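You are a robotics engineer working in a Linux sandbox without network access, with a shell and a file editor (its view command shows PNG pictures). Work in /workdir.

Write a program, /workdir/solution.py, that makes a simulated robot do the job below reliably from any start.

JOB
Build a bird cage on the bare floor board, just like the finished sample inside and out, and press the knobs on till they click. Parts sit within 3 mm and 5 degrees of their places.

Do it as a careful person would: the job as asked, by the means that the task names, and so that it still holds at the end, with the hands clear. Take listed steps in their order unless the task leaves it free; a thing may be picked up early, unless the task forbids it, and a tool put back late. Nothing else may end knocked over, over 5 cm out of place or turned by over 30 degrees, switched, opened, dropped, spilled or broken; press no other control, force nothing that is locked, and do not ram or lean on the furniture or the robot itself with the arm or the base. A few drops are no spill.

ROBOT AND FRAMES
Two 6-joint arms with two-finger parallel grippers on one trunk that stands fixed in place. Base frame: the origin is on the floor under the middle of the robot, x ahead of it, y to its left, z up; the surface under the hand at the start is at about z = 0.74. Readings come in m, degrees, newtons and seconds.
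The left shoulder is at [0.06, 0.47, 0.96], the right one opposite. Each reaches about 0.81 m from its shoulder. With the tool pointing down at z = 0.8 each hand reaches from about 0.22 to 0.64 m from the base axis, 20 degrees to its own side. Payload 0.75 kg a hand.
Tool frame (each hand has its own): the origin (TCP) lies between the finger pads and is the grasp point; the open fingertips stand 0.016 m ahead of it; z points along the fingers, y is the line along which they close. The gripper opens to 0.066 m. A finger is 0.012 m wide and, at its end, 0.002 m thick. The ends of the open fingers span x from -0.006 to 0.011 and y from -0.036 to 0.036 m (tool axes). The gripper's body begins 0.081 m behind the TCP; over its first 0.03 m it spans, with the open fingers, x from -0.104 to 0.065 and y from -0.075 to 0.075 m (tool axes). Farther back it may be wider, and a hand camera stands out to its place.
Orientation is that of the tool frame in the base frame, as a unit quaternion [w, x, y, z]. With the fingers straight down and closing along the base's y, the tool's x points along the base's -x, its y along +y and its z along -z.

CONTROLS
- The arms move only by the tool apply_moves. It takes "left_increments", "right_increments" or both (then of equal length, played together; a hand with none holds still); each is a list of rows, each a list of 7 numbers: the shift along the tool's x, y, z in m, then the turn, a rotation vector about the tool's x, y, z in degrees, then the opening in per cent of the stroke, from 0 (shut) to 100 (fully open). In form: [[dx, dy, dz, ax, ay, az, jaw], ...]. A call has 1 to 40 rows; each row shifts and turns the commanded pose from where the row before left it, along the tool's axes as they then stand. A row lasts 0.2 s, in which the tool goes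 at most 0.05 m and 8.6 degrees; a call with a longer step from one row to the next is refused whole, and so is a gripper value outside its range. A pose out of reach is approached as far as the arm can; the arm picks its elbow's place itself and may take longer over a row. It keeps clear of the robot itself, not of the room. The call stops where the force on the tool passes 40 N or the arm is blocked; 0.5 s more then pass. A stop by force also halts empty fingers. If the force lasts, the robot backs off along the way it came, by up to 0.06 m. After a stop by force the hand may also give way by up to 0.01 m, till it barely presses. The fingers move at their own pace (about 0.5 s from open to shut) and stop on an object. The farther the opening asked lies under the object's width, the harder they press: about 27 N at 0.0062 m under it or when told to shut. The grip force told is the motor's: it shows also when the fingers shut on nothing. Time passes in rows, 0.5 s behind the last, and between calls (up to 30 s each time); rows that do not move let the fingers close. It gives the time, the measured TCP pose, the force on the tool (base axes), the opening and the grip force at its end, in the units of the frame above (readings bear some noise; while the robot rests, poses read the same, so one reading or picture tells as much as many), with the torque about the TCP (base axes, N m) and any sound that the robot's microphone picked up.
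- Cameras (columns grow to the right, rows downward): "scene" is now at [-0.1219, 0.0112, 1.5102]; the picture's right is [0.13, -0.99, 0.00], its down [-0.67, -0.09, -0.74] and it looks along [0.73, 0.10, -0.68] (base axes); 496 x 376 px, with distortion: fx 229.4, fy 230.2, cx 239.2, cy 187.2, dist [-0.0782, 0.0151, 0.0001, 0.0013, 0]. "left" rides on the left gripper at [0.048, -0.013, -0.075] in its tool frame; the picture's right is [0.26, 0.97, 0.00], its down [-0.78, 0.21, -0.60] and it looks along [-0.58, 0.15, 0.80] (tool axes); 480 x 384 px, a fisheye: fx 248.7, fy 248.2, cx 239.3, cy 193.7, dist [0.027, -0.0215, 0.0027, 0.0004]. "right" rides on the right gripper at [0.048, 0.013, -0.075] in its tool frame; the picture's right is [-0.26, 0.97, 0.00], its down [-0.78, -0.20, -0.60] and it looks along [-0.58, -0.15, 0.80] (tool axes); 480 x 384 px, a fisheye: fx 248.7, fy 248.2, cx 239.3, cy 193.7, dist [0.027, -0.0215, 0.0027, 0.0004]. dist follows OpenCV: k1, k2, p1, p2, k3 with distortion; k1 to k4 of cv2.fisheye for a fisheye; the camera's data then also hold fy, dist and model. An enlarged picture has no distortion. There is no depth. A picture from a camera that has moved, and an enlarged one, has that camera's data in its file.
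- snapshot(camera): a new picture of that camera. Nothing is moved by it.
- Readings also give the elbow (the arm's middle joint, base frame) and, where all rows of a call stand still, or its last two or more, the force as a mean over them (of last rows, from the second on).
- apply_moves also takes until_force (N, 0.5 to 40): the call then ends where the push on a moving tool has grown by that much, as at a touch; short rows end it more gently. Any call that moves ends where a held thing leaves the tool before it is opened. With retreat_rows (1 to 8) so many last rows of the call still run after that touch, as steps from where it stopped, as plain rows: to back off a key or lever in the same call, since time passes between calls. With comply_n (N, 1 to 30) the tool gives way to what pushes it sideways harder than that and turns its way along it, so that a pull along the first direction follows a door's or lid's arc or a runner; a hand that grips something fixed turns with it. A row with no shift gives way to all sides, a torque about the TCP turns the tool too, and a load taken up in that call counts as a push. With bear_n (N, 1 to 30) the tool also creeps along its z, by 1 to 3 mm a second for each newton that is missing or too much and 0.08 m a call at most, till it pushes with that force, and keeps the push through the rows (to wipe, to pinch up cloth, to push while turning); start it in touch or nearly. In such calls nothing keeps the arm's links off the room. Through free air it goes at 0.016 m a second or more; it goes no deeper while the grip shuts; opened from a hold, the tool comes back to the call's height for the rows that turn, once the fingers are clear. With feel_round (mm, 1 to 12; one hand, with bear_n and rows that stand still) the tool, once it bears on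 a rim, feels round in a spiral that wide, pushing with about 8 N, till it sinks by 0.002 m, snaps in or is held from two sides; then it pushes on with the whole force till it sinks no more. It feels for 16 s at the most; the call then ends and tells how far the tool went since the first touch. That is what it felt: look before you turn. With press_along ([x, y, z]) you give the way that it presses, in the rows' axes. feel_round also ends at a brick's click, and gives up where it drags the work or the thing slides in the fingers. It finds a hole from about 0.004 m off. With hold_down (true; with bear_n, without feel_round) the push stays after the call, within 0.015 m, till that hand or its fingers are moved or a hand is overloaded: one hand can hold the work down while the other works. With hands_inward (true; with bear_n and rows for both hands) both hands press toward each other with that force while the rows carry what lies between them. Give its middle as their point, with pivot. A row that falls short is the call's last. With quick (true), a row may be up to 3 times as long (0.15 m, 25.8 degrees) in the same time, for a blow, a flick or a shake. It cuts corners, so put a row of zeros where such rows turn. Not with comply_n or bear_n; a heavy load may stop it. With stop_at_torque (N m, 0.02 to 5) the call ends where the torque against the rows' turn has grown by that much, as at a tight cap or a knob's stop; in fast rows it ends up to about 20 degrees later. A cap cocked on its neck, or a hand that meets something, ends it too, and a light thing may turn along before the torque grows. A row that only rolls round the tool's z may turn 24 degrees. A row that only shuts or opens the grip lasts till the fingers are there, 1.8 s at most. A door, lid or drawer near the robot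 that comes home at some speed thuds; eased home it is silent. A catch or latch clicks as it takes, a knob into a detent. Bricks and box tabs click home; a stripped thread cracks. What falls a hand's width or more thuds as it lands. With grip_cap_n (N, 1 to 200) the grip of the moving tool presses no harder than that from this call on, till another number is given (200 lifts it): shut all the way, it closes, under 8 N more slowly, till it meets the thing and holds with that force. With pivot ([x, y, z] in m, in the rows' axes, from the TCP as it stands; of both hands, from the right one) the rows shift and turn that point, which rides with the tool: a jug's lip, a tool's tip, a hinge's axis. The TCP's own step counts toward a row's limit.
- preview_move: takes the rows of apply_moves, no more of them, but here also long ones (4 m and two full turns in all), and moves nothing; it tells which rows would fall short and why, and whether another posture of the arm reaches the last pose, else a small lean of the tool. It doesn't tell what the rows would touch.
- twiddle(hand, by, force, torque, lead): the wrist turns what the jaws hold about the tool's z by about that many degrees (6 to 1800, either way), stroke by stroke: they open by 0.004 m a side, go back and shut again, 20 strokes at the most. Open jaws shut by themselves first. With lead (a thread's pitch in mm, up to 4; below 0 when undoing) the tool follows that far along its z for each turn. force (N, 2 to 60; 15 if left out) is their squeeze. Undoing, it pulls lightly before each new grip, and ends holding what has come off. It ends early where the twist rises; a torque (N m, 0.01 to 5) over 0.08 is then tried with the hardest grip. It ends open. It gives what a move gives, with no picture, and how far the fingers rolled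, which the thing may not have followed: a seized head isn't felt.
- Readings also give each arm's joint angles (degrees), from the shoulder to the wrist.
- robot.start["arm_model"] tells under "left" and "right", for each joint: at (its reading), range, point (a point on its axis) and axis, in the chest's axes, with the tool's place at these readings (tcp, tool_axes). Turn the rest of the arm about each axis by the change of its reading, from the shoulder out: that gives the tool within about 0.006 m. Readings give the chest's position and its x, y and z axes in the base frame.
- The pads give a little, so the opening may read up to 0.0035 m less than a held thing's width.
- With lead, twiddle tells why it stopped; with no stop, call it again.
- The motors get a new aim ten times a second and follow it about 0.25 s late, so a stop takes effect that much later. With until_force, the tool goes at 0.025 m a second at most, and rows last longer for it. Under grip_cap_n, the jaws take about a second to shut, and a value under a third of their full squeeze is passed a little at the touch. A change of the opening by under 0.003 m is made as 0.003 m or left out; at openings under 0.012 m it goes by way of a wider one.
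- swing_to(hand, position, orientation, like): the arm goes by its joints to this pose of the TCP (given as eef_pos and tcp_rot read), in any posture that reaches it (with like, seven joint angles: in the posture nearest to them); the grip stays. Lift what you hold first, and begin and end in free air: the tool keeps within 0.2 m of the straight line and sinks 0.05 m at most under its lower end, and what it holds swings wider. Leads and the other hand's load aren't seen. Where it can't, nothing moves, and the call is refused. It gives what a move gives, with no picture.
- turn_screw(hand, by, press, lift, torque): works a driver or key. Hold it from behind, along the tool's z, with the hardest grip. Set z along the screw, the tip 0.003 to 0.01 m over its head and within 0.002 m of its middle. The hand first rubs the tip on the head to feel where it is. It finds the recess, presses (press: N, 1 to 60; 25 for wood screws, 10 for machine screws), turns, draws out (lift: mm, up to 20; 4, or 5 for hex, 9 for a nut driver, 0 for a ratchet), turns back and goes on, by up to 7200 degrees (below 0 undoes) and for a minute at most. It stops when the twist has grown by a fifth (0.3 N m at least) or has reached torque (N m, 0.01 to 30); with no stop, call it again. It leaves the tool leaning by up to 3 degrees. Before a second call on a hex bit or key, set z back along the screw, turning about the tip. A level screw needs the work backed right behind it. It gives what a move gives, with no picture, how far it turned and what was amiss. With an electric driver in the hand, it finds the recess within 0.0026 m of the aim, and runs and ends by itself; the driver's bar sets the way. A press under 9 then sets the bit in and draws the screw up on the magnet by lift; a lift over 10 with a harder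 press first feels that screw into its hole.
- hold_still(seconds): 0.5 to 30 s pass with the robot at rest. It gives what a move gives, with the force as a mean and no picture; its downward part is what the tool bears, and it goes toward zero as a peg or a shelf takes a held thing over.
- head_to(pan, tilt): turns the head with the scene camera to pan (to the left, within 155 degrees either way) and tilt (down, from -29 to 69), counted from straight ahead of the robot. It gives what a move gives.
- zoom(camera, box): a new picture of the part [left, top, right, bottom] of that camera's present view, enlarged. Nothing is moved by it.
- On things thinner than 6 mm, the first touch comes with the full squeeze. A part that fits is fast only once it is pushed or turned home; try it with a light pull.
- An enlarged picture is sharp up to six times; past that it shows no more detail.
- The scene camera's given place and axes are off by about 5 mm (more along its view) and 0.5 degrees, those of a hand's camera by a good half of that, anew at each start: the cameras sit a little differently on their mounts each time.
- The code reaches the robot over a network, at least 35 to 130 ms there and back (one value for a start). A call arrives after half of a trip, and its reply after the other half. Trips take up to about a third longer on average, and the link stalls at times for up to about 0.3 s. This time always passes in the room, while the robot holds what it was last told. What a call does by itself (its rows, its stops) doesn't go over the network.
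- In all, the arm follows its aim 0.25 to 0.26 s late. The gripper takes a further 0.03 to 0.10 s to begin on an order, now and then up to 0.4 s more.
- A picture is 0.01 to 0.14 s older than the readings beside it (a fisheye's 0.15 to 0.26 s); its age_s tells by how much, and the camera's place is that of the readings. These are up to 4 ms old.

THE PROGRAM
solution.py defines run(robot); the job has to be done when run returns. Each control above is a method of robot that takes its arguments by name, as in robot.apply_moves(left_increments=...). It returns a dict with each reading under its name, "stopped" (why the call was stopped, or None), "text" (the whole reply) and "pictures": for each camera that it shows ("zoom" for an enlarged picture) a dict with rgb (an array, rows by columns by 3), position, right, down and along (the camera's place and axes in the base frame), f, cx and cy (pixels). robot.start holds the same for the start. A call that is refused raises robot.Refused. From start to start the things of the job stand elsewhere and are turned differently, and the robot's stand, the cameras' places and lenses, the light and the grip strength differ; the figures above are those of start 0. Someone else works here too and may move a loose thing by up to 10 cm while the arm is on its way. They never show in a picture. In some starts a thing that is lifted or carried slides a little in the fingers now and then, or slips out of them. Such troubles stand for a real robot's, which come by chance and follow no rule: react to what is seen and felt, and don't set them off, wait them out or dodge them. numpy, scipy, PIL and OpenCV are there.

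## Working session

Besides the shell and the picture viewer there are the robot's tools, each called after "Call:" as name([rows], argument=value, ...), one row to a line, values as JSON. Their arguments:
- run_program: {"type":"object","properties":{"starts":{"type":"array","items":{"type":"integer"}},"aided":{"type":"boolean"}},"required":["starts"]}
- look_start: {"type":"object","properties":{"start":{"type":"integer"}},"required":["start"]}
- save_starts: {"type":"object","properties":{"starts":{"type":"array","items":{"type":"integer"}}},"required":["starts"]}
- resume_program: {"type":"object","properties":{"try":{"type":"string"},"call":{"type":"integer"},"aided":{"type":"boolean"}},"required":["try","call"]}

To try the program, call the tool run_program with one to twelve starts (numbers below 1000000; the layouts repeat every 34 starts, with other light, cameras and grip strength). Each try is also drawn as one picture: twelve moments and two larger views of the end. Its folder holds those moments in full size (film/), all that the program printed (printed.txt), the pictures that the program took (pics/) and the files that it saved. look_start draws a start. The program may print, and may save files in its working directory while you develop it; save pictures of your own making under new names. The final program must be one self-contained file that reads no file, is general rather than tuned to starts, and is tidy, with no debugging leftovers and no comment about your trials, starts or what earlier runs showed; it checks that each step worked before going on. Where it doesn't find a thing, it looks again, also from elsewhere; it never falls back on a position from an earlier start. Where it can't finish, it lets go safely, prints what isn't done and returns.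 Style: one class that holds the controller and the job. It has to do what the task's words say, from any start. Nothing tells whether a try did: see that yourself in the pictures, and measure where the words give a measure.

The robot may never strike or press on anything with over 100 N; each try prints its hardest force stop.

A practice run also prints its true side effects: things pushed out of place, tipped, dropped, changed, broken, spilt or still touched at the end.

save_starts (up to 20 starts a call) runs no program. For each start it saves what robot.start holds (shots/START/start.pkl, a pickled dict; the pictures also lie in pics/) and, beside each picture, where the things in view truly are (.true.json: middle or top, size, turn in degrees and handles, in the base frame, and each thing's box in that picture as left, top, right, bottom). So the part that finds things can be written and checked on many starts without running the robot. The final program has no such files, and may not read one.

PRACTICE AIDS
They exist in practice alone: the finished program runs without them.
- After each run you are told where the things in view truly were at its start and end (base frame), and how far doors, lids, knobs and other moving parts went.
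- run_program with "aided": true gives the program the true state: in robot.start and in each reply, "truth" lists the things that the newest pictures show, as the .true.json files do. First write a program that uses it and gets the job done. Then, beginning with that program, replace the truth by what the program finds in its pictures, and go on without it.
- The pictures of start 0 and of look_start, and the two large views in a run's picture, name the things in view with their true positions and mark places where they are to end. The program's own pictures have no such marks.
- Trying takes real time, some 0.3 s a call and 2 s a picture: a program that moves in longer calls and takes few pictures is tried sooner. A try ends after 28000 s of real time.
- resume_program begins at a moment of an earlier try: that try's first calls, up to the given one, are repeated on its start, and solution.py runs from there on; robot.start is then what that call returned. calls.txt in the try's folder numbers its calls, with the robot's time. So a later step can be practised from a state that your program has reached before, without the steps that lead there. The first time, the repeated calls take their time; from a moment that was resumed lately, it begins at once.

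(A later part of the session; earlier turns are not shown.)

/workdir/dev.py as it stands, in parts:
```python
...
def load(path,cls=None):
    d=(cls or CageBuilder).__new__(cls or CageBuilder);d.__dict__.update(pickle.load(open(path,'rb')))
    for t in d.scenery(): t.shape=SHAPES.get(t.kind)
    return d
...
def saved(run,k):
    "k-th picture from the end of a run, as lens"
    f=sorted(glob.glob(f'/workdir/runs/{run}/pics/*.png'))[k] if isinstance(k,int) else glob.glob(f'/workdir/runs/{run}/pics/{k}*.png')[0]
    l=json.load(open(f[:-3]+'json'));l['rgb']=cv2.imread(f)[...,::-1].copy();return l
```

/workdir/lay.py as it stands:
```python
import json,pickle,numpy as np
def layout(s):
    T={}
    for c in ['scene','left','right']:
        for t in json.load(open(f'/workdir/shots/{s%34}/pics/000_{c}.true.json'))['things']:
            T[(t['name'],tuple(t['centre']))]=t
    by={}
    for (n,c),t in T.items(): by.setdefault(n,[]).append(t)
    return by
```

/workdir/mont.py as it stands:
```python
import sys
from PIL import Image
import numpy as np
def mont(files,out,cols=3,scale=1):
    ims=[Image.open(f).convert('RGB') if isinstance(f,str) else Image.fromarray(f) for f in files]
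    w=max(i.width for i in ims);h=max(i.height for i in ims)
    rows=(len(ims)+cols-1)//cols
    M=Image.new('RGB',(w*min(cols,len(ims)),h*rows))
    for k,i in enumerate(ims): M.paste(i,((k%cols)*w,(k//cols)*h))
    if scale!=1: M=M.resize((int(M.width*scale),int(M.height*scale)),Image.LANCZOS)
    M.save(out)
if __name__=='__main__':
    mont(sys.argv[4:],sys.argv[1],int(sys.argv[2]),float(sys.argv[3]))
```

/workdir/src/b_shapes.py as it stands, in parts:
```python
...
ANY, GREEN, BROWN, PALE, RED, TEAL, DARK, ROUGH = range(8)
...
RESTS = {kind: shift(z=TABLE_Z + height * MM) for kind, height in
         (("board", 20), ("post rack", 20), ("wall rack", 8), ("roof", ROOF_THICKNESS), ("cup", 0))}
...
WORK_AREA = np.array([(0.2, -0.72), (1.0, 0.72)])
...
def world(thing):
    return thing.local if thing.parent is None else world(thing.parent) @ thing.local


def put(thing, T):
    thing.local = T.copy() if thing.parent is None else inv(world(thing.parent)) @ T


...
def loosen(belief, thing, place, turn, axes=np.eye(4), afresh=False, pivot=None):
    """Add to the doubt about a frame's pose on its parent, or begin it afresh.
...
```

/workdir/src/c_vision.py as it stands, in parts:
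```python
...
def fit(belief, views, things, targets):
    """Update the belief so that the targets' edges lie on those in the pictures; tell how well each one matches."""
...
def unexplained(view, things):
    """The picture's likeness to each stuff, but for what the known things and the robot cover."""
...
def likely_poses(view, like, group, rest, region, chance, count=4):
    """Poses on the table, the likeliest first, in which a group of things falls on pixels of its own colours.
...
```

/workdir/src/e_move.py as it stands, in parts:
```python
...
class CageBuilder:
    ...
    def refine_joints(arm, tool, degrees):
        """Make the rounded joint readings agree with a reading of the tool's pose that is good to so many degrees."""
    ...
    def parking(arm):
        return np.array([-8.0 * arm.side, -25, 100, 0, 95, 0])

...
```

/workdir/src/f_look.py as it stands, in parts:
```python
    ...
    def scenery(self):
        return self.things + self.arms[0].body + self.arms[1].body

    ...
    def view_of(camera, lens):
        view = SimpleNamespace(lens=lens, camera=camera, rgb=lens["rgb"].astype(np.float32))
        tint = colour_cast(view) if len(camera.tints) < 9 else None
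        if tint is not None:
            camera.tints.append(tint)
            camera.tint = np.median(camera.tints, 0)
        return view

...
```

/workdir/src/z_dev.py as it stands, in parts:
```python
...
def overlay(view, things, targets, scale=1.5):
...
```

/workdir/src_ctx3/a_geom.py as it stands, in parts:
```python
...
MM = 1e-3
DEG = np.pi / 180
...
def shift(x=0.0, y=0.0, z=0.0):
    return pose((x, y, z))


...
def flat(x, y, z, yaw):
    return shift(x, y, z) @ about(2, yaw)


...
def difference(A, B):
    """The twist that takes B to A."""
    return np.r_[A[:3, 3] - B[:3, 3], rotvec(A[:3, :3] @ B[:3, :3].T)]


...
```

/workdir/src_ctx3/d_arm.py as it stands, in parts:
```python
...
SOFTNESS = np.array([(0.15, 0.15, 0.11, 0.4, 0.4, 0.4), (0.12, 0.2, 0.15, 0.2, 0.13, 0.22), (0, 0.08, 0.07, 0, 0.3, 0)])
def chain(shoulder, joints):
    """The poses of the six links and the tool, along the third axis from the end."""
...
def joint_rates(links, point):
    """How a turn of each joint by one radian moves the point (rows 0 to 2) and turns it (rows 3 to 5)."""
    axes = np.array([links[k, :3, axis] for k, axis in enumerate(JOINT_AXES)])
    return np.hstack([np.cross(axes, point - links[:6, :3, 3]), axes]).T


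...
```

```bash
cd /workdir && grep -A22 "jaws @131" runs/021_start41/printed.txt | cut -c1-200; grep -B4 "jaws @131" runs/021_start41/printed.txt | cut -c1-200;  sed -n '129,137p' runs/021_start41/calls.txt; ls runs/021_start41/ | grep -v "^v\|^ck"; python3 mont.py m.png 2 0.7 runs/021_start41/v040.jpg runs/021_start41/v042.jpg runs/021_start41/v043.jpg runs/021_start41/v045.jpg
```

```text
   jaws @131 0 -> 37.0
  TEXT 133 heard: thud
  STOP 133 apply_moves stopped in row 10 (left hand): the held thing left the tool; the commanded pose is now the measured one
the cup has slipped out of the fingers
  [41@142] best_of scene cup n=0 worth 0.00 at [473.77 105.66 789.02] 91 0.0s
  [42@142] best_of scene cup n=4 worth 0.00 at [473.77 105.66 789.02] 91 0.1s
  [43@142] best_of scene cup n=4 worth 0.00 at [473.77 105.66 789.02] 91 0.1s
  [44@146] best_of scene cup n=0 worth 0.00 at [473.77 105.66 789.02] 91 0.0s
  [45@146] best_of scene cup n=4 worth 0.00 at [473.77 105.66 789.02] 91 0.1s
  [46@146] best_of scene cup n=4 worth 0.00 at [473.77 105.66 789.02] 91 0.1s
  [47@148] best_of left cup n=4 worth 0.00 at [473.77 105.66 789.02] 91 0.1s
  [48@150] best_of right cup n=4 worth 0.00 at [473.77 105.66 789.02] 91 0.0s
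  [49@152] best_of left cup n=4 worth 0.00 at [473.77 105.66 789.02] 91 0.1s
  [50@154] best_of left cup n=4 worth 0.00 at [473.77 105.66 789.02] 91 0.1s
  [51@156] best_of right cup n=4 worth 0.00 at [473.77 105.66 789.02] 91 0.0s
  [52@158] best_of left cup n=4 worth 0.00 at [473.77 105.66 789.02] 91 0.1s
no cup is at hand
  [53@167] best_of scene cup n=0 worth 0.00 at [473.77 105.66 789.02] 91 0.0s
  [54@167] best_of scene cup n=4 worth 0.00 at [473.77 105.66 789.02] 91 0.1s
  [55@167] best_of scene cup n=4 worth 0.00 at [473.77 105.66 789.02] 91 0.1s
  [56@169] best_of left cup n=4 worth 0.00 at [473.77 105.66 789.02] 91 0.1s
  [57@171] best_of right cup n=4 worth 0.00 at [473.77 105.66 789.02] 91 0.0s
  [58@173] best_of left cup n=4 worth 0.00 at [473.77 105.66 789.02] 91 0.1s
   jaws @111 0 -> 20.0
  [39@119] best_of scene+left knob 4 n=8 worth 0.56 at [530.85 547.74 750.5 ] 110 0.6s
== @122 t=236 fit cup left cost 1.2 tilt 0 to [474.68 105.54 748.  ]
  [40@126] match scene+left ok cup:0.76/447 all 0.75 strain 1.4 moved [-0.1  -0.24  0.  ] [ 0.   -0.   -0.19] 0.1s
   jaws @131 0 -> 37.0
129 248.0 s apply_moves
130 249.0 s apply_moves
131 251.4 s apply_moves
132 253.2 s apply_moves
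133 256.4 s apply_moves
134 257.2 s swing_to
135 264.1 s apply_moves
136 266.5 s apply_moves
137 268.3 s apply_moves
calls.txt
drives.pkl
end.pkl
fail101.pkl
fail135.pkl
fail158.pkl
fail179.pkl
fail202.pkl
fail220.pkl
fail460.pkl
fail478.pkl
film
film.png
pics
printed.txt
solution.py
```

View /workdir/m.png

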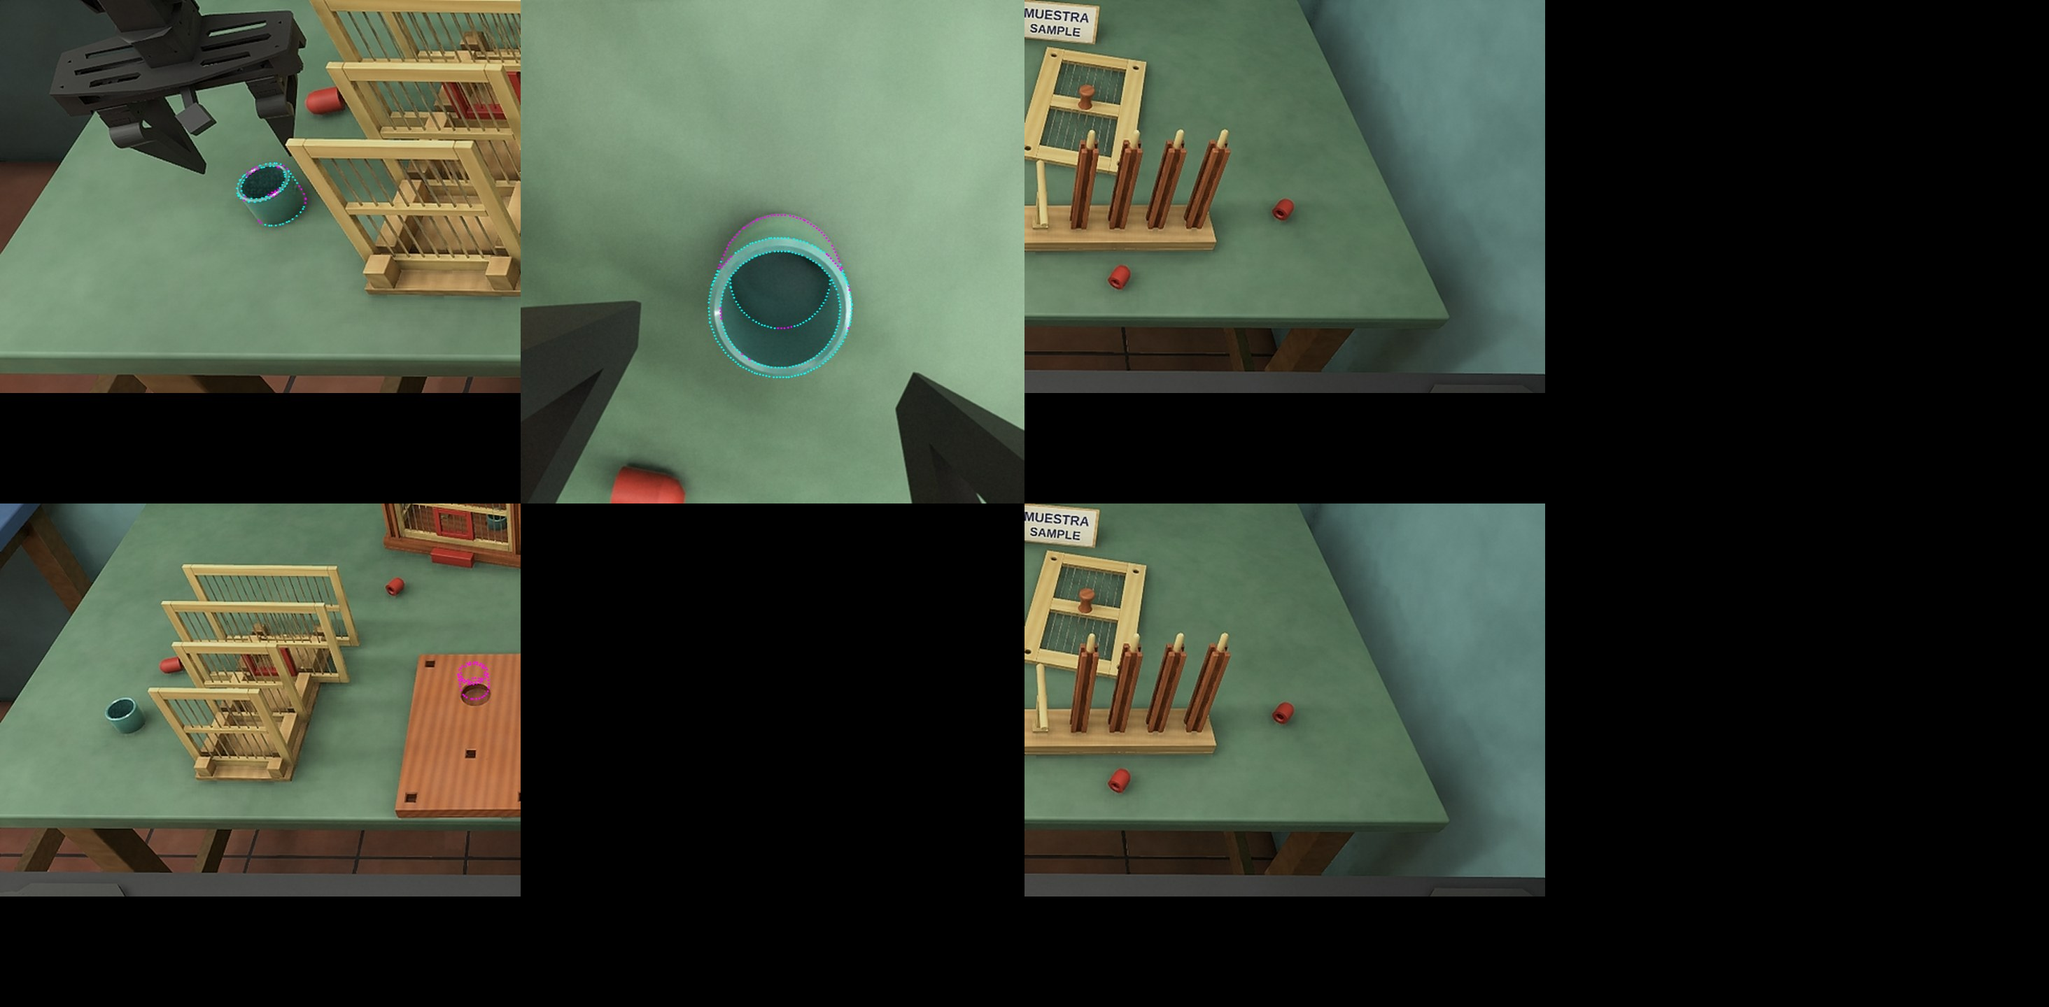

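```bash
cd /workdir && cat > t_dr.py <<'P'
import pickle,numpy as np,sys
from dev import *
run,lo,hi=sys.argv[1],int(sys.argv[2]),int(sys.argv[3])
for d in pickle.load(open(f'runs/{run}/drives.pkl','rb')):
    if lo<=d['call']<=hi:
        M=shift(0.06,0.47 if d['arm']=='left' else -.47,0.96)
        want=chain(M,d['path'][-1])[6]; got=chain(M,d['j1'])[6]; st=chain(M,d['j0'])[6]
        e=difference(got,want); m=difference(want,st)
        print(d['call'],d['arm'][0],len(d['path']),'at',(got[:3,3]/MM).round(),'move',(m[:3]/MM).round(1),(m[3:]/DEG).round(1),'err',(e[:3]/MM).round(1),(e[3:]/DEG).round(1),'f',d['f'],'T'*d['touching'],'STOP'*d['stopped'])
P
python3 t_dr.py 021_start41 127 135; python3 t_dr.py 021_start38 437 447
for s in 34 37 38 39 40 41; do echo S$s; grep -A1 "jaws @" runs/021_start$s/printed.txt | grep " match " | sed 's/.*\(ok\|BAD\) \([a-z 0-9]*\).*moved/\2/' | cut -c1-70 | awk '{printf "%s | ", $0} END {print ""}' | sed 's/ [0-9.]*s |/ |/g; s/  */ /g'; done
python3 - <<'P'
from dev import *
d=load('runs/021_start41/fail135.pkl')
cup=[t for t in d.kit if t.name=='cup'][0]
print(sorted(glob.glob('runs/021_start41/pics/13*')+glob.glob('runs/021_start41/pics/14*'))[:20:2])
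P
```

```text
127 l 6 at [428. 552. 771.] move [ -0.9   0.9 -44.2] [ 0.1 -0.1 -0.2] err [ 1.2  1.3 -0.4] [-0.1  0.1 -0.1] f [-0.5, -0.2, 4.5]  
128 l 2 at [428. 552. 771.] move [-1.2 -1.3  0.4] [ 0.1 -0.1  0.1] err [ 1.1  1.4 -0.4] [-0.   0.1 -0. ] f [7.6, 2.1, -5.7]  
129 l 2 at [429. 551. 771.] move [-1.1 -1.4  0.4] [ 0.  -0.1  0. ] err [1.7 0.4 0.4] [ 0.1 -0.1 -0. ] f [6.2, 1.2, -4.8]  
130 l 2 at [428. 551. 771.] move [-1.7 -0.4 -0.4] [-0.1  0.1  0. ] err [1.5 0.3 0.3] [ 0.1 -0.1 -0. ] f [9.0, 2.5, -6.1]  
132 l 6 at [429. 551. 801.] move [-0.2 -0.2 30. ] [0. 0. 0.] err [ 1.2  0.1 -0.8] [-0.  0. -0.] f [0.4, -1.1, -7.2] T 
133 l 48 at [431. 550. 971.] move [  41.8 -448.8    2.8] [  0.    0.1 -60.5] err [-39.3 447.6 166.8] [-0.3 -0.2 60.5] f [-0.1, -0.7, 0.9]  STOP
438 l 20 at [631. 420. 931.] move [ 322.5  -87.2 -203.1] [-20.5 -29.3 -93.8] err [ 1.3  0.1 -1.9] [ 0.   0.1 -0.1] f [-19.8, -2.1, -1.0]  
441 l 6 at [632. 391. 897.] move [  1.3 -28.6 -33.2] [0.1 0.1 0.2] err [ 0.1  0.  -1.8] [-0.3  0.2 -0.2] f [2.5, 0.9, 4.4]  
442 l 2 at [631. 391. 894.] move [-0.1 -0.   1.8] [ 0.3 -0.2  0.2] err [-0.8 -0.  -4.3] [-0.2  0.3 -0.1] f [12.1, 0.4, -5.4]  
443 l 3 at [633. 392. 902.] move [0.8 0.  4.3] [ 0.2 -0.3  0.1] err [1.3 0.3 3.3] [ 0.1 -0.4 -0.1] f [0.9, 0.3, -6.0]  
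444 l 3 at [630. 391. 894.] move [-1.3 -0.3 -3.3] [-0.1  0.4  0.1] err [-1.3 -0.3 -4.5] [-0.   0.2 -0.2] f [7.4, 1.2, 2.7]  
446 l 6 at [629. 420. 930.] move [-1.5 28.8 34.5] [-0.1 -0.1 -0.1] err [ 0.4 -0.4  2.2] [ 0.1 -0.1 -0. ] f [1.4, -0.6, -5.6] T 
447 l 20 at [ 309.  507. 1137.] move [-319.5   85.6  207.7] [20.5 28.9 93.7] err [-0.5  2.2 -0.9] [ 0.1  0.2 -0.2] f [8.1, 1.5, 4.8]  
S34
cup [-0.56 -1.09 0. ] [-0. 0. -1.18] | cup [-1.41 0.84 0.39] [ 0.41 0.54 -0.01] | post 2 [0.24 1.94 1.21] [0.7 0.08 0.3 ] | post 3 [ 0.53 0.46 -0.11] [ 0.01 -0.08 0.37] | perch 1 [ 1.66 0.15 -0.92] [-0.06 -1.69 -0.16] | post 4 [ 1.69 -0.21 0.63] [-0.07 -0.86 -0.41] | post 5 [-1.41 0.29 0.75] [-0.08 0.47 0.49] | short wall 2 [-0.09 0.62 0.2 ] [ 0.38 -0.07 0.01] | 
S37
cup [-0.19 -0.03 -0.45] [-0.07 -0.2 -0.04] | post 2 [ 0. -0.29 0.4 ] [-0.19 -0.02 1.14] | post 5 [0.75 1.6 0.3 ] [ 0.37 -0.39 -0.24] | perch 1 [-0.37 1.53 0. ] [0.26 0.76 0.17] | post 4 [2.2 1.17 0.17] [ 0.4 -0.88 0.27] | post 3 [-0.84 1.1 -0.47] [-0.27 0.47 0.29] | short wall 2 [-0.03 -0.59 0.64] [-0.04 -0.08 -0.01] | long wall 4 [0.88 0.99 0.56] [ 0.36 -0.1 -0.05] | door wall 3 [0.59 0.18 0.53] [ 0.1 -0.15 -0.05] | short wall 1 [-0.67 0.19 1.17] [ 0.19 0.17 -0.58] | roof [ 0.51 1.1 -0.09] [ 0.48 -0.37 0.08] | knob 1 [ 0.25 -0.71 -0.44] [-2.24 -0.2 0.28] | knob 3 [-1. -0.51 -0.67] [ 0.23 -2.2 -0.11] | knob 4 [-0.25 -0.16 0.86] [-0.09 0.45 0.05] | knob 2 [-0.34 -0.25 -0.78] [ 0.94 -1.61 0.13] | 
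S38
cup [-0.7 1.29 -0.16] [-0.03 -0.07 -0.07] | post 2 [-0.35 0.71 -0.66] [0.17 0.46 0.56] | post 3 [2.03 0.17 0.01] [-0.29 -2.28 -0.14] | post 4 [-0.7 0.32 -0.37] [-0.19 0.06 0.38] | perch 1 [0.04 0.11 1.59] [-0.52 0.49 -0.4 ] | post 5 [ 1.94 -0.38 0.63] [-0.1 -0.65 0.1 ] | short wall 2 [-0.63 -0.21 1.23] [ 0.04 0.26 -0.04] | door wall 3 [0.02 0.35 0.18] [ 0.16 0.18 -0.07] | short wall 1 [-1. -0.16 1.36] [ 0.21 0.32 -0.59] | board [-0.05 -0.21 0. ] [-0. -0. -0.06] | long wall 4 [ 1.18 -1.01 1.5 ] [-0.18 -0.16 -0.81] | roof [ 0.49 0.87 -0.01] [ 0.26 -0.13 -0.17] | knob 4 [-1.15 0.16 -0.16] [0.11 0.46 0.05] | knob 2 [0. 0. 0.] [0. 0. 0.] | knob 1 [ 0.48 0.88 -1.33] [0.51 0.71 0.2 ] | knob 3 [0. 0. 0.] [0. 0. 0.] | 
S39
cup [-0.32 0.18 -0.68] [-0.22 0.21 0.06] | post 2 [-0.88 1.84 0.61] [ 0.14 0.14 -0.21] | post 4 [-0.04 -0.78 -2.01] [-0.2 0.01 -0.09] | post 5 [-0.43 1.75 0.62] [ 0.75 -0.12 0.04] | perch 1 [ 0.23 0.12 -0.5 ] [-0.45 -1.02 0.06] | post 3 [-0.49 1.37 0.49] [0.21 0.46 0.73] | door wall 3 [-0.01 -0.17 0.28] [ 0.19 -0.07 -0.14] | short wall 1 [ 0.77 -0.86 0.16] [-0.28 0.04 -0.22] | short wall 2 [ 7.24 -1.5 1.23] [-0.35 -2.58 -0.4 ] | long wall 4 [-0.03 2.25 -0.79] [ 1.46 -0.3 -0.87] | roof [-1.95 -0.45 -0.05] [-0.06 -0.01 0.01] | knob 2 [ 1.5 1.84 -0.29] [-2.13 1.55 -0.05] | knob 4 [0. 0. 0.] [0. 0. 0.] | knob 1 [ 0.44 1.58 -1.62] [-0.91 1.73 0.05] | knob 3 [ 0.65 -0.03 -1.82] [ 0.19 0.7 -0.16] | 
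S40
cup [-0.33 0.73 0. ] [ 0. -0. 0.13] | cup [0.5 0.23 0.29] [-0.15 -0.07 -0.03] | post 2 [ 0.46 0.24 -1.65] [-0.05 -0.03 0.19] | post 3 [0.61 0.08 0.55] [-0.23 0.01 -0.61] | post 5 [ 1.45 -0.12 0.95] [-0.17 -0.5 1.03] | perch 1 [0.95 0.36 0.97] [-0.2 0.01 0.05] | post 4 [-0.39 1.47 0.51] [ 0.39 0.51 -0.04] | short wall 1 [-1.23 0.26 1.03] [ 0.46 0.53 -0.08] | 
S41
cup [-0.82 -1.68 0. ] [ 0. -0. -0.47] | cup [ 1.05 -0.28 0.23] [-0.31 -0.26 -0.05] | post 2 [ 0.58 -2.48 -0.01] [-1.93 -0.31 0.01] | post 5 [-0.9 1.99 -1.64] [0.27 0.22 0.4 ] | perch 1 [-0.21 -1.15 0.74] [-0.17 0.35 0.15] | post 4 [-0.74 1.84 0.01] [0.26 0.26 0.37] | post 3 [ 4.27 0.46 -1.16] [ 0.11 -1.82 0.09] | short wall 2 [1.24 0.46 0.72] [ 0.17 -0.56 0.05] | 
['runs/021_start41/pics/131_zoom.json', 'runs/021_start41/pics/132_zoom.json', 'runs/021_start41/pics/142_zoom.json', 'runs/021_start41/pics/143_zoom.json', 'runs/021_start41/pics/144_zoom.json', 'runs/021_start41/pics/145_zoom.json', 'runs/021_start41/pics/146_zoom.json']
```

```bash
cd /workdir && cat > t_lag4.py <<'P'
import pickle,numpy as np
from dev import *
rows=pickle.load(open('v/lagrows.pkl','rb'))
R=[r for r in rows if not r['touch'] and r['n']<=12]
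for k in range(6):
    w=np.array([r['want'][k]-r['j0'][k] for r in R]); g=np.array([r['j1'][k]-r['j0'][k] for r in R])
    tau=np.array([r['tau'][k] for r in R]); 
    prev=np.sign(-(np.array([r['j0'][k]-r['c0'][k] for r in R])-SOFTNESS[0,k]*tau))
    for nm,s in (('same',prev==np.sign(w)),('flip',prev!=np.sign(w))):
        out=[]
        for lo,hi in ((0,.025),(.025,.1),(.1,.2),(.2,.35),(.35,.6),(.6,1.5),(1.5,9)):
            m=s&(abs(w)>lo)&(abs(w)<=hi); e=(g-w)[m]*np.sign(w[m])
            out.append(f'{e.mean():+.2f}±{e.std():.2f}({m.sum():3d})' if m.sum()>2 else ' '*15)
        print(k,nm,*out)
P
python3 t_lag4.py
```

```text
0 same -0.01±0.04( 57) -0.02±0.06(132) -0.09±0.07(136) -0.16±0.10( 79) -0.22±0.18( 32) -0.10±0.12( 51) -0.05±0.12( 45)
0 flip -0.02±0.04( 44) +0.00±0.08( 61) -0.05±0.09( 27) -0.06±0.19(  7) +0.03±0.13( 11) -0.01±0.15( 30) +0.02±0.10( 23)
1 same +0.00±0.05( 25) +0.07±0.11( 77) -0.02±0.11( 75) -0.06±0.17( 65) -0.21±0.23( 43) -0.00±0.45( 29) -0.04±0.35(177)
1 flip -0.03±0.06( 24) +0.11±0.18( 51) +0.05±0.19( 62) -0.01±0.29( 50) -0.24±0.19( 23) +0.03±0.16( 10) +0.05±0.19( 19)
2 same -0.01±0.10( 12) +0.11±0.16( 47) -0.00±0.16( 59) -0.09±0.25( 69) -0.22±0.27( 83) -0.44±0.43( 66) -0.26±0.52( 64)
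2 flip +0.00±0.07( 14) +0.23±0.22( 44) +0.12±0.23( 42) +0.08±0.25( 49) -0.00±0.33( 28) +0.15±0.24( 24) +0.13±0.40(116)
3 same -0.12±0.25( 14) +0.03±0.15( 88) +0.00±0.17(117) -0.07±0.17(119) -0.15±0.24( 77) -0.21±0.36( 44) -0.12±0.28( 37)
3 flip +0.02±0.14( 21) +0.11±0.16( 66) +0.13±0.23( 67) +0.08±0.20( 33) -0.04±0.18( 12) +0.04±0.17( 18) -0.01±0.35( 24)
4 same +0.01±0.10( 16) +0.05±0.15( 80) +0.00±0.19( 77) -0.08±0.20(111) -0.18±0.29( 60) -0.19±0.28( 36) -0.03±0.26(141)
4 flip +0.00±0.15( 22) +0.12±0.20( 40) +0.08±0.22( 31) +0.01±0.20( 23) +0.04±0.19(  5) +0.03±0.26( 15) +0.05±0.28( 76)
5 same -0.06±0.13( 22) +0.01±0.21( 72) -0.03±0.19( 75) -0.08±0.22(127) -0.21±0.28( 95) -0.31±0.37( 69) -0.10±0.31( 40)
5 flip -0.03±0.11( 23) +0.17±0.25( 64) +0.11±0.26( 58) +0.15±0.33( 26) +0.12±0.26( 12) +0.19±0.26( 23) +0.17±0.41( 27)
```

```bash
cd /workdir && cat > t_lag5.py <<'P'
import pickle,numpy as np,sys
from dev import *
from scipy.optimize import minimize
rows=pickle.load(open('v/lagrows.pkl','rb'))
U=np.repeat([MM,DEG],3)
for r in rows:
    r['J']=joint_rates(r['L'],r['L'][6,:3,3])*DEG/U[:,None]; r['Ji']=np.linalg.solve(r['J'].T@r['J']+np.eye(6)*1e-3,r['J'].T)
    r['d']=np.sign(r['last'])*(np.abs(r['want']-r['j0'])>.025); r['band']=SOFTNESS[1]+SOFTNESS[2]*abs(r['tau'])
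groups=[[r for r in rows if r['run']==run and r['arm']==arm] for run in range(6) for arm in (0,1)]
def simple(gd,gf,gs=0,gt=0,decay=1,touch=0,clip=.45):
    S=[]
    for G in groups:
        drift=np.zeros(6); fr=np.array([1.25,1,1.05,1,1,1.05]); so=np.ones(6); trim=np.zeros((6,3))
        for r in G:
            d=r['d']; k=np.arange(6),d.astype(int)
            if r['n']>20: trim*=decay
            pred=SOFTNESS[0]*r['tau']*so-d*r['band']*fr+r['Ji']@drift+trim[k]
            v=(r['j1']-r['c1']-pred)*(d!=0)
            stuck=np.abs(r['j1']-r['j0'])<.04
            v=np.where(stuck&(v*d>0),0,v)
            if r['n']<=20 and r['tau'][1]>3 and not r['touch']: S.append(r['J']@v)
            w=touch if r['touch'] else 1
            if r['tau'][1]<3: w*=.3
            c=np.clip(r['J']@v,-np.repeat([2,.45],3),np.repeat([2,.45],3)); v=np.clip(v,-clip,clip)
            drift+=w*gd*c; fr-=w*gf*v*d/r['band']; trim[k]+=w*gt*v; so+=w*gs*v*SOFTNESS[0]*r['tau']/(.3+(SOFTNESS[0]*r['tau'])**2)
    S=np.array(S); return 1.25*np.mean(np.minimum(np.abs(S),4),0)
print('none',simple(0,0))
for a in ((.15,0),(.3,0),(.45,0),(0,.05),(.2,.05),(.2,.1),(.3,.1),(.2,.2),(.25,.1,.05),(0,0,0,.3),(0,0,0,.45,.6),(.2,.05,0,.2,.6),(.25,.1,0,0,1,.5),(.25,.1,0,0,1,1)): print(a,simple(*a))
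P
python3 t_lag5.py
```

```text
none [1.24 1.15 1.52 0.23 0.24 0.18]
(0.15, 0) [0.78 0.8  1.17 0.21 0.19 0.17]
(0.3, 0) [0.76 0.8  1.16 0.22 0.2  0.17]
(0.45, 0) [0.76 0.83 1.19 0.22 0.2  0.18]
(0, 0.05) [1.23 1.14 1.77 0.25 0.24 0.19]
(0.2, 0.05) [0.75 0.75 1.17 0.2  0.19 0.16]
(0.2, 0.1) [0.76 0.77 1.22 0.21 0.19 0.16]
(0.3, 0.1) [0.76 0.77 1.21 0.21 0.2  0.16]
(0.2, 0.2) [0.8  0.8  1.31 0.21 0.2  0.17]
(0.25, 0.1, 0.05) [0.76 0.77 1.22 0.21 0.19 0.16]
(0, 0, 0, 0.3) [0.85 0.85 1.34 0.23 0.21 0.18]
(0, 0, 0, 0.45, 0.6) [0.87 0.87 1.37 0.22 0.21 0.18]
(0.2, 0.05, 0, 0.2, 0.6) [0.77 0.77 1.22 0.21 0.2  0.17]
(0.25, 0.1, 0, 0, 1, 0.5) [0.76 0.75 1.2  0.21 0.19 0.16]
(0.25, 0.1, 0, 0, 1, 1) [0.77 0.76 1.21 0.21 0.19 0.16]
```

```bash
cd /workdir && cp -r src src_ctx5 && cat > t_cup.py <<'P'
from dev import *
d=load('runs/021_start41/fail158.pkl')
cup=[t for t in d.kit if t.name=='cup'][0]
for a in d.arms:
    a.joints=d.parking(a); d.refine_joints(a,chain(a.mount,a.joints)[6],.05)
for k in ('142_','143_','144_','145_'):
    v=d.view_of(d.head,saved('021_start41',k))
    like=unexplained(v,d.scenery())
    P=likely_poses(v,like,[cup],RESTS['cup'],WORK_AREA,d.chance,8)
    print(k,v.rgb.shape,[tuple((T[:2,3]/MM).round()) for T in P],(like[...,TEAL]>.5).sum())
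    if k=='144_' or k=='143_': cv2.imwrite(f'v/c{k}.png',np.hstack([v.rgb[...,::-1],np.repeat(like[...,TEAL:TEAL+1]*255,3,2)]))
P
python3 t_cup.py; python3 mont.py m.png 1 1 v/c143_.png v/c144_.png; grep -n "best_of.* cup\|match.* cup" runs/021_start41/printed.txt | grep -v "worth 0.00" | cut -c1-170
```

```text
142_ (375, 496, 3) [(np.float64(443.0), np.float64(564.0)), (np.float64(446.0), np.float64(552.0)), (np.float64(418.0), np.float64(547.0)), (np.float64(431.0), np.float64(558.0)), (np.float64(430.0), np.float64(541.0)), (np.float64(411.0), np.float64(536.0)), (np.float64(432.0), np.float64(570.0)), (np.float64(455.0), np.float64(560.0))] 2277
143_ (480, 480, 3) [] 0
144_ (375, 496, 3) [] 0
145_ (375, 496, 3) [(np.float64(869.0), np.float64(-546.0)), (np.float64(882.0), np.float64(-548.0)), (np.float64(856.0), np.float64(-545.0)), (np.float64(908.0), np.float64(-548.0)), (np.float64(894.0), np.float64(-547.0)), (np.float64(888.0), np.float64(-560.0)), (np.float64(908.0), np.float64(-563.0)), (np.float64(901.0), np.float64(-650.0))] 257
6:  [6@10] match scene ok S:0.93/177 perch 1/S:0.75/53 cup 2/S:0.22/46 all 0.83 strain 0.7 moved [1.09 0.54 0.  ] [0.   0.   0.24] 0.3s
13:  [13@13] best_of scene cup n=4 worth 0.75 at [322.99  27.94 756.  ] 19 0.1s
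14:  [14@14] match scene ok cup:0.82/143 all 0.78 strain 0.5 moved [-1.3  -0.78  0.  ] [ 0.    0.   -0.73] 0.0s
32:  [31@47] match scene+left ok cup:0.74/480 all 0.73 strain 1.0 moved [ 0.29 -0.69  0.  ] [0.   0.   0.05] 0.1s
34:  [32@57] match scene+left ok cup:0.71/518 all 0.70 strain 1.8 moved [-0.82 -1.68  0.  ] [ 0.   -0.   -0.47] 0.1s
51:  [40@126] match scene+left ok cup:0.76/447 all 0.75 strain 1.4 moved [-0.1  -0.24  0.  ] [ 0.   -0.   -0.19] 0.1s
96:  [78@219] best_of left cup n=4 worth 0.55 at [434.56 572.27 756.  ] 150 0.1s
97:  [79@220] match left ok cup:0.63/189 all 0.61 strain 0.7 moved [ 0.5  -2.44  0.  ] [ 0.   -0.   -0.97] 0.0s
100:  [80@229] match scene+left ok cup:0.75/442 all 0.74 strain 1.1 moved [ 0.93 -0.22  0.  ] [ 0.   -0.   -0.02] 0.1s
102:  [81@239] match scene+left+right ok cup:0.62/686 board:0.89/582 all 0.74 strain 3.4 moved [ 1.05 -0.28  0.23] [-0.31 -0.26 -0.05] 0.2s
103:  [82@243] match scene+left+right ok cup:0.60/746 board:0.88/497 all 0.71 strain 1.5 moved [0.12 0.07 0.07] [ 0.03 -0.04  0.  ] 0.2s
104:  [83@247] match scene+left+right ok cup:0.63/608 board:0.90/484 all 0.75 strain 0.9 moved [-0.29  0.09 -0.06] [ 0.27  0.43 -0.04] 0.2s
106:  [84@253] match scene+left+right ok cup:0.39/631 board:0.91/423 all 0.60 strain 2.0 moved [-0.9   0.4  -0.03] [ 0.   -0.   -0.04] 0.2s
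110:  [86@269] match scene+left+right ok post 2/postR:0.63/643 board:0.84/633 cup:0.41/279 all 0.68 strain 2.5 moved [ 0.58 -2.48 -0.01] [-1.93 -0.31  0.01] 0.2s
111:  [87@275] match scene+left+right+scene+right ok post 2/postR:0.65/1034 board:0.89/1199 cup:0.48/379 all 0.74 strain 3.0 moved [ 0.04 -1.71 -0.24] [-0.95 -0.07 -0.03]
112:  [88@284] match scene+left+right+scene+right ok post 2/postR:0.67/968 board:0.87/1158 cup:0.50/385 all 0.74 strain 1.7 moved [-0.07 -0.27  0.01] [-0.25 -0.07 -0.15] 
114:  [89@290] match scene+left+right ok post 2/postR:0.85/588 board:0.91/712 cup:0.44/288 all 0.80 strain 2.0 moved [-0.27  0.12 -0.  ] [-0.11 -0.1   0.23] 0.2s[ WARN:0@1.219] global loadsave.cpp:1063 imwrite_ Unsupported depth image for selected encoder is fallbacked to CV_8U.
```

View /workdir/m.png

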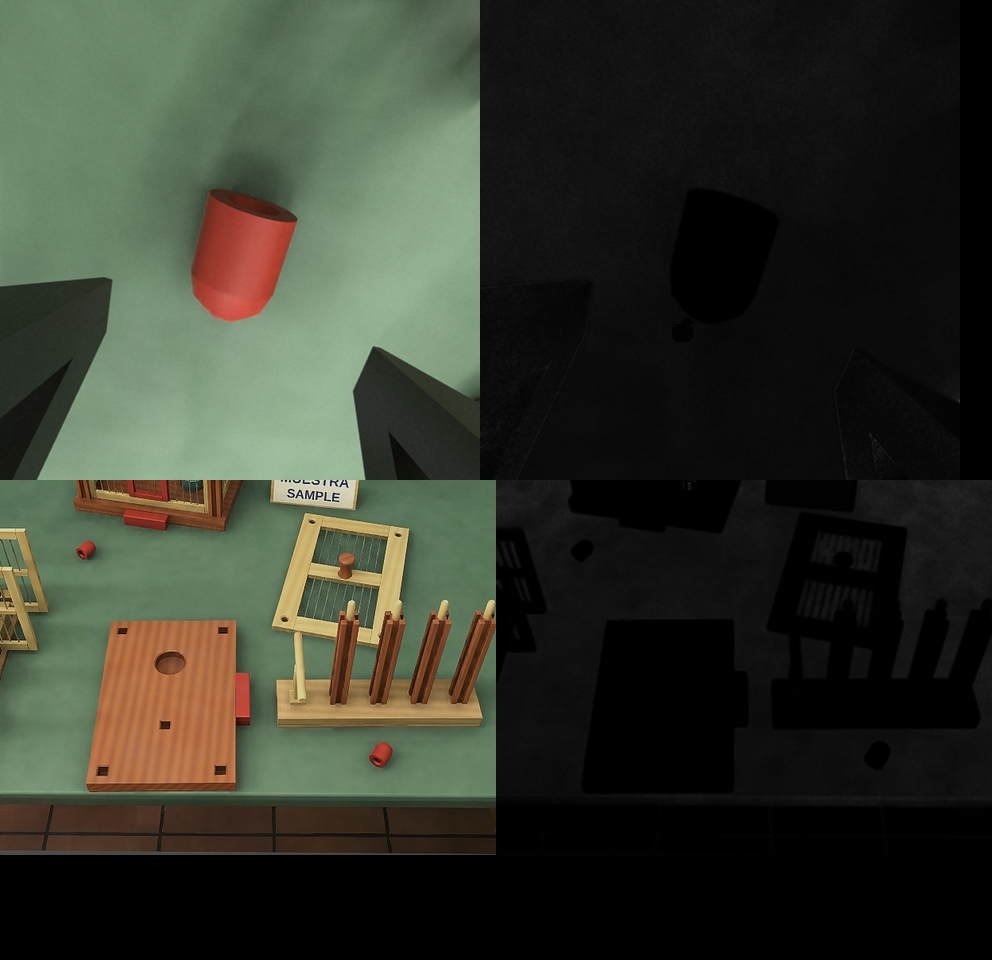

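```bash
cd /workdir && cat > t_cup.py <<'P'
from dev import *
d=load('runs/021_start41/fail158.pkl')
cup=[t for t in d.kit if t.name=='cup'][0]
for a in d.arms:
    a.joints=d.parking(a); d.refine_joints(a,chain(a.mount,a.joints)[6],.05)
v=d.view_of(d.head,saved('021_start41','146_'))
like=unexplained(v,d.scenery())
P=likely_poses(v,like,[cup],RESTS['cup'],WORK_AREA,d.chance,8)
print(v.rgb.shape,np.array([(T[:2,3]/MM).round() for T in P]).ravel(),(like[...,TEAL]>.5).sum())
d.things.append(cup); put(cup,flat(.435,.570,0,0)@RESTS['cup']); loosen(d.belief,cup,(3,3,0),0,afresh=True)
r=fit(d.belief,[v],d.scenery(),[cup]); print(r, world(cup)[:3,3])
cv2.imwrite('m.png',np.hstack([overlay(v,d.scenery(),[cup],2)[...,::-1],cv2.resize(np.repeat(like[...,TEAL:TEAL+1]*255,3,2),None,fx=2,fy=2).astype(np.uint8)]))
P
python3 t_cup.py
```

```text
(375, 496, 3) [444. 564. 417. 547. 446. 552. 416. 535. 428. 540. 430. 561. 435. 573. 455. 560.] 753
namespace(match={'cup': np.float64(0.12903225806451613)}, count={'cup': np.int64(59)}, overall=np.float64(0.11594202898550725), strain=0.6207872884715556) [0.43 0.57 0.74]
```

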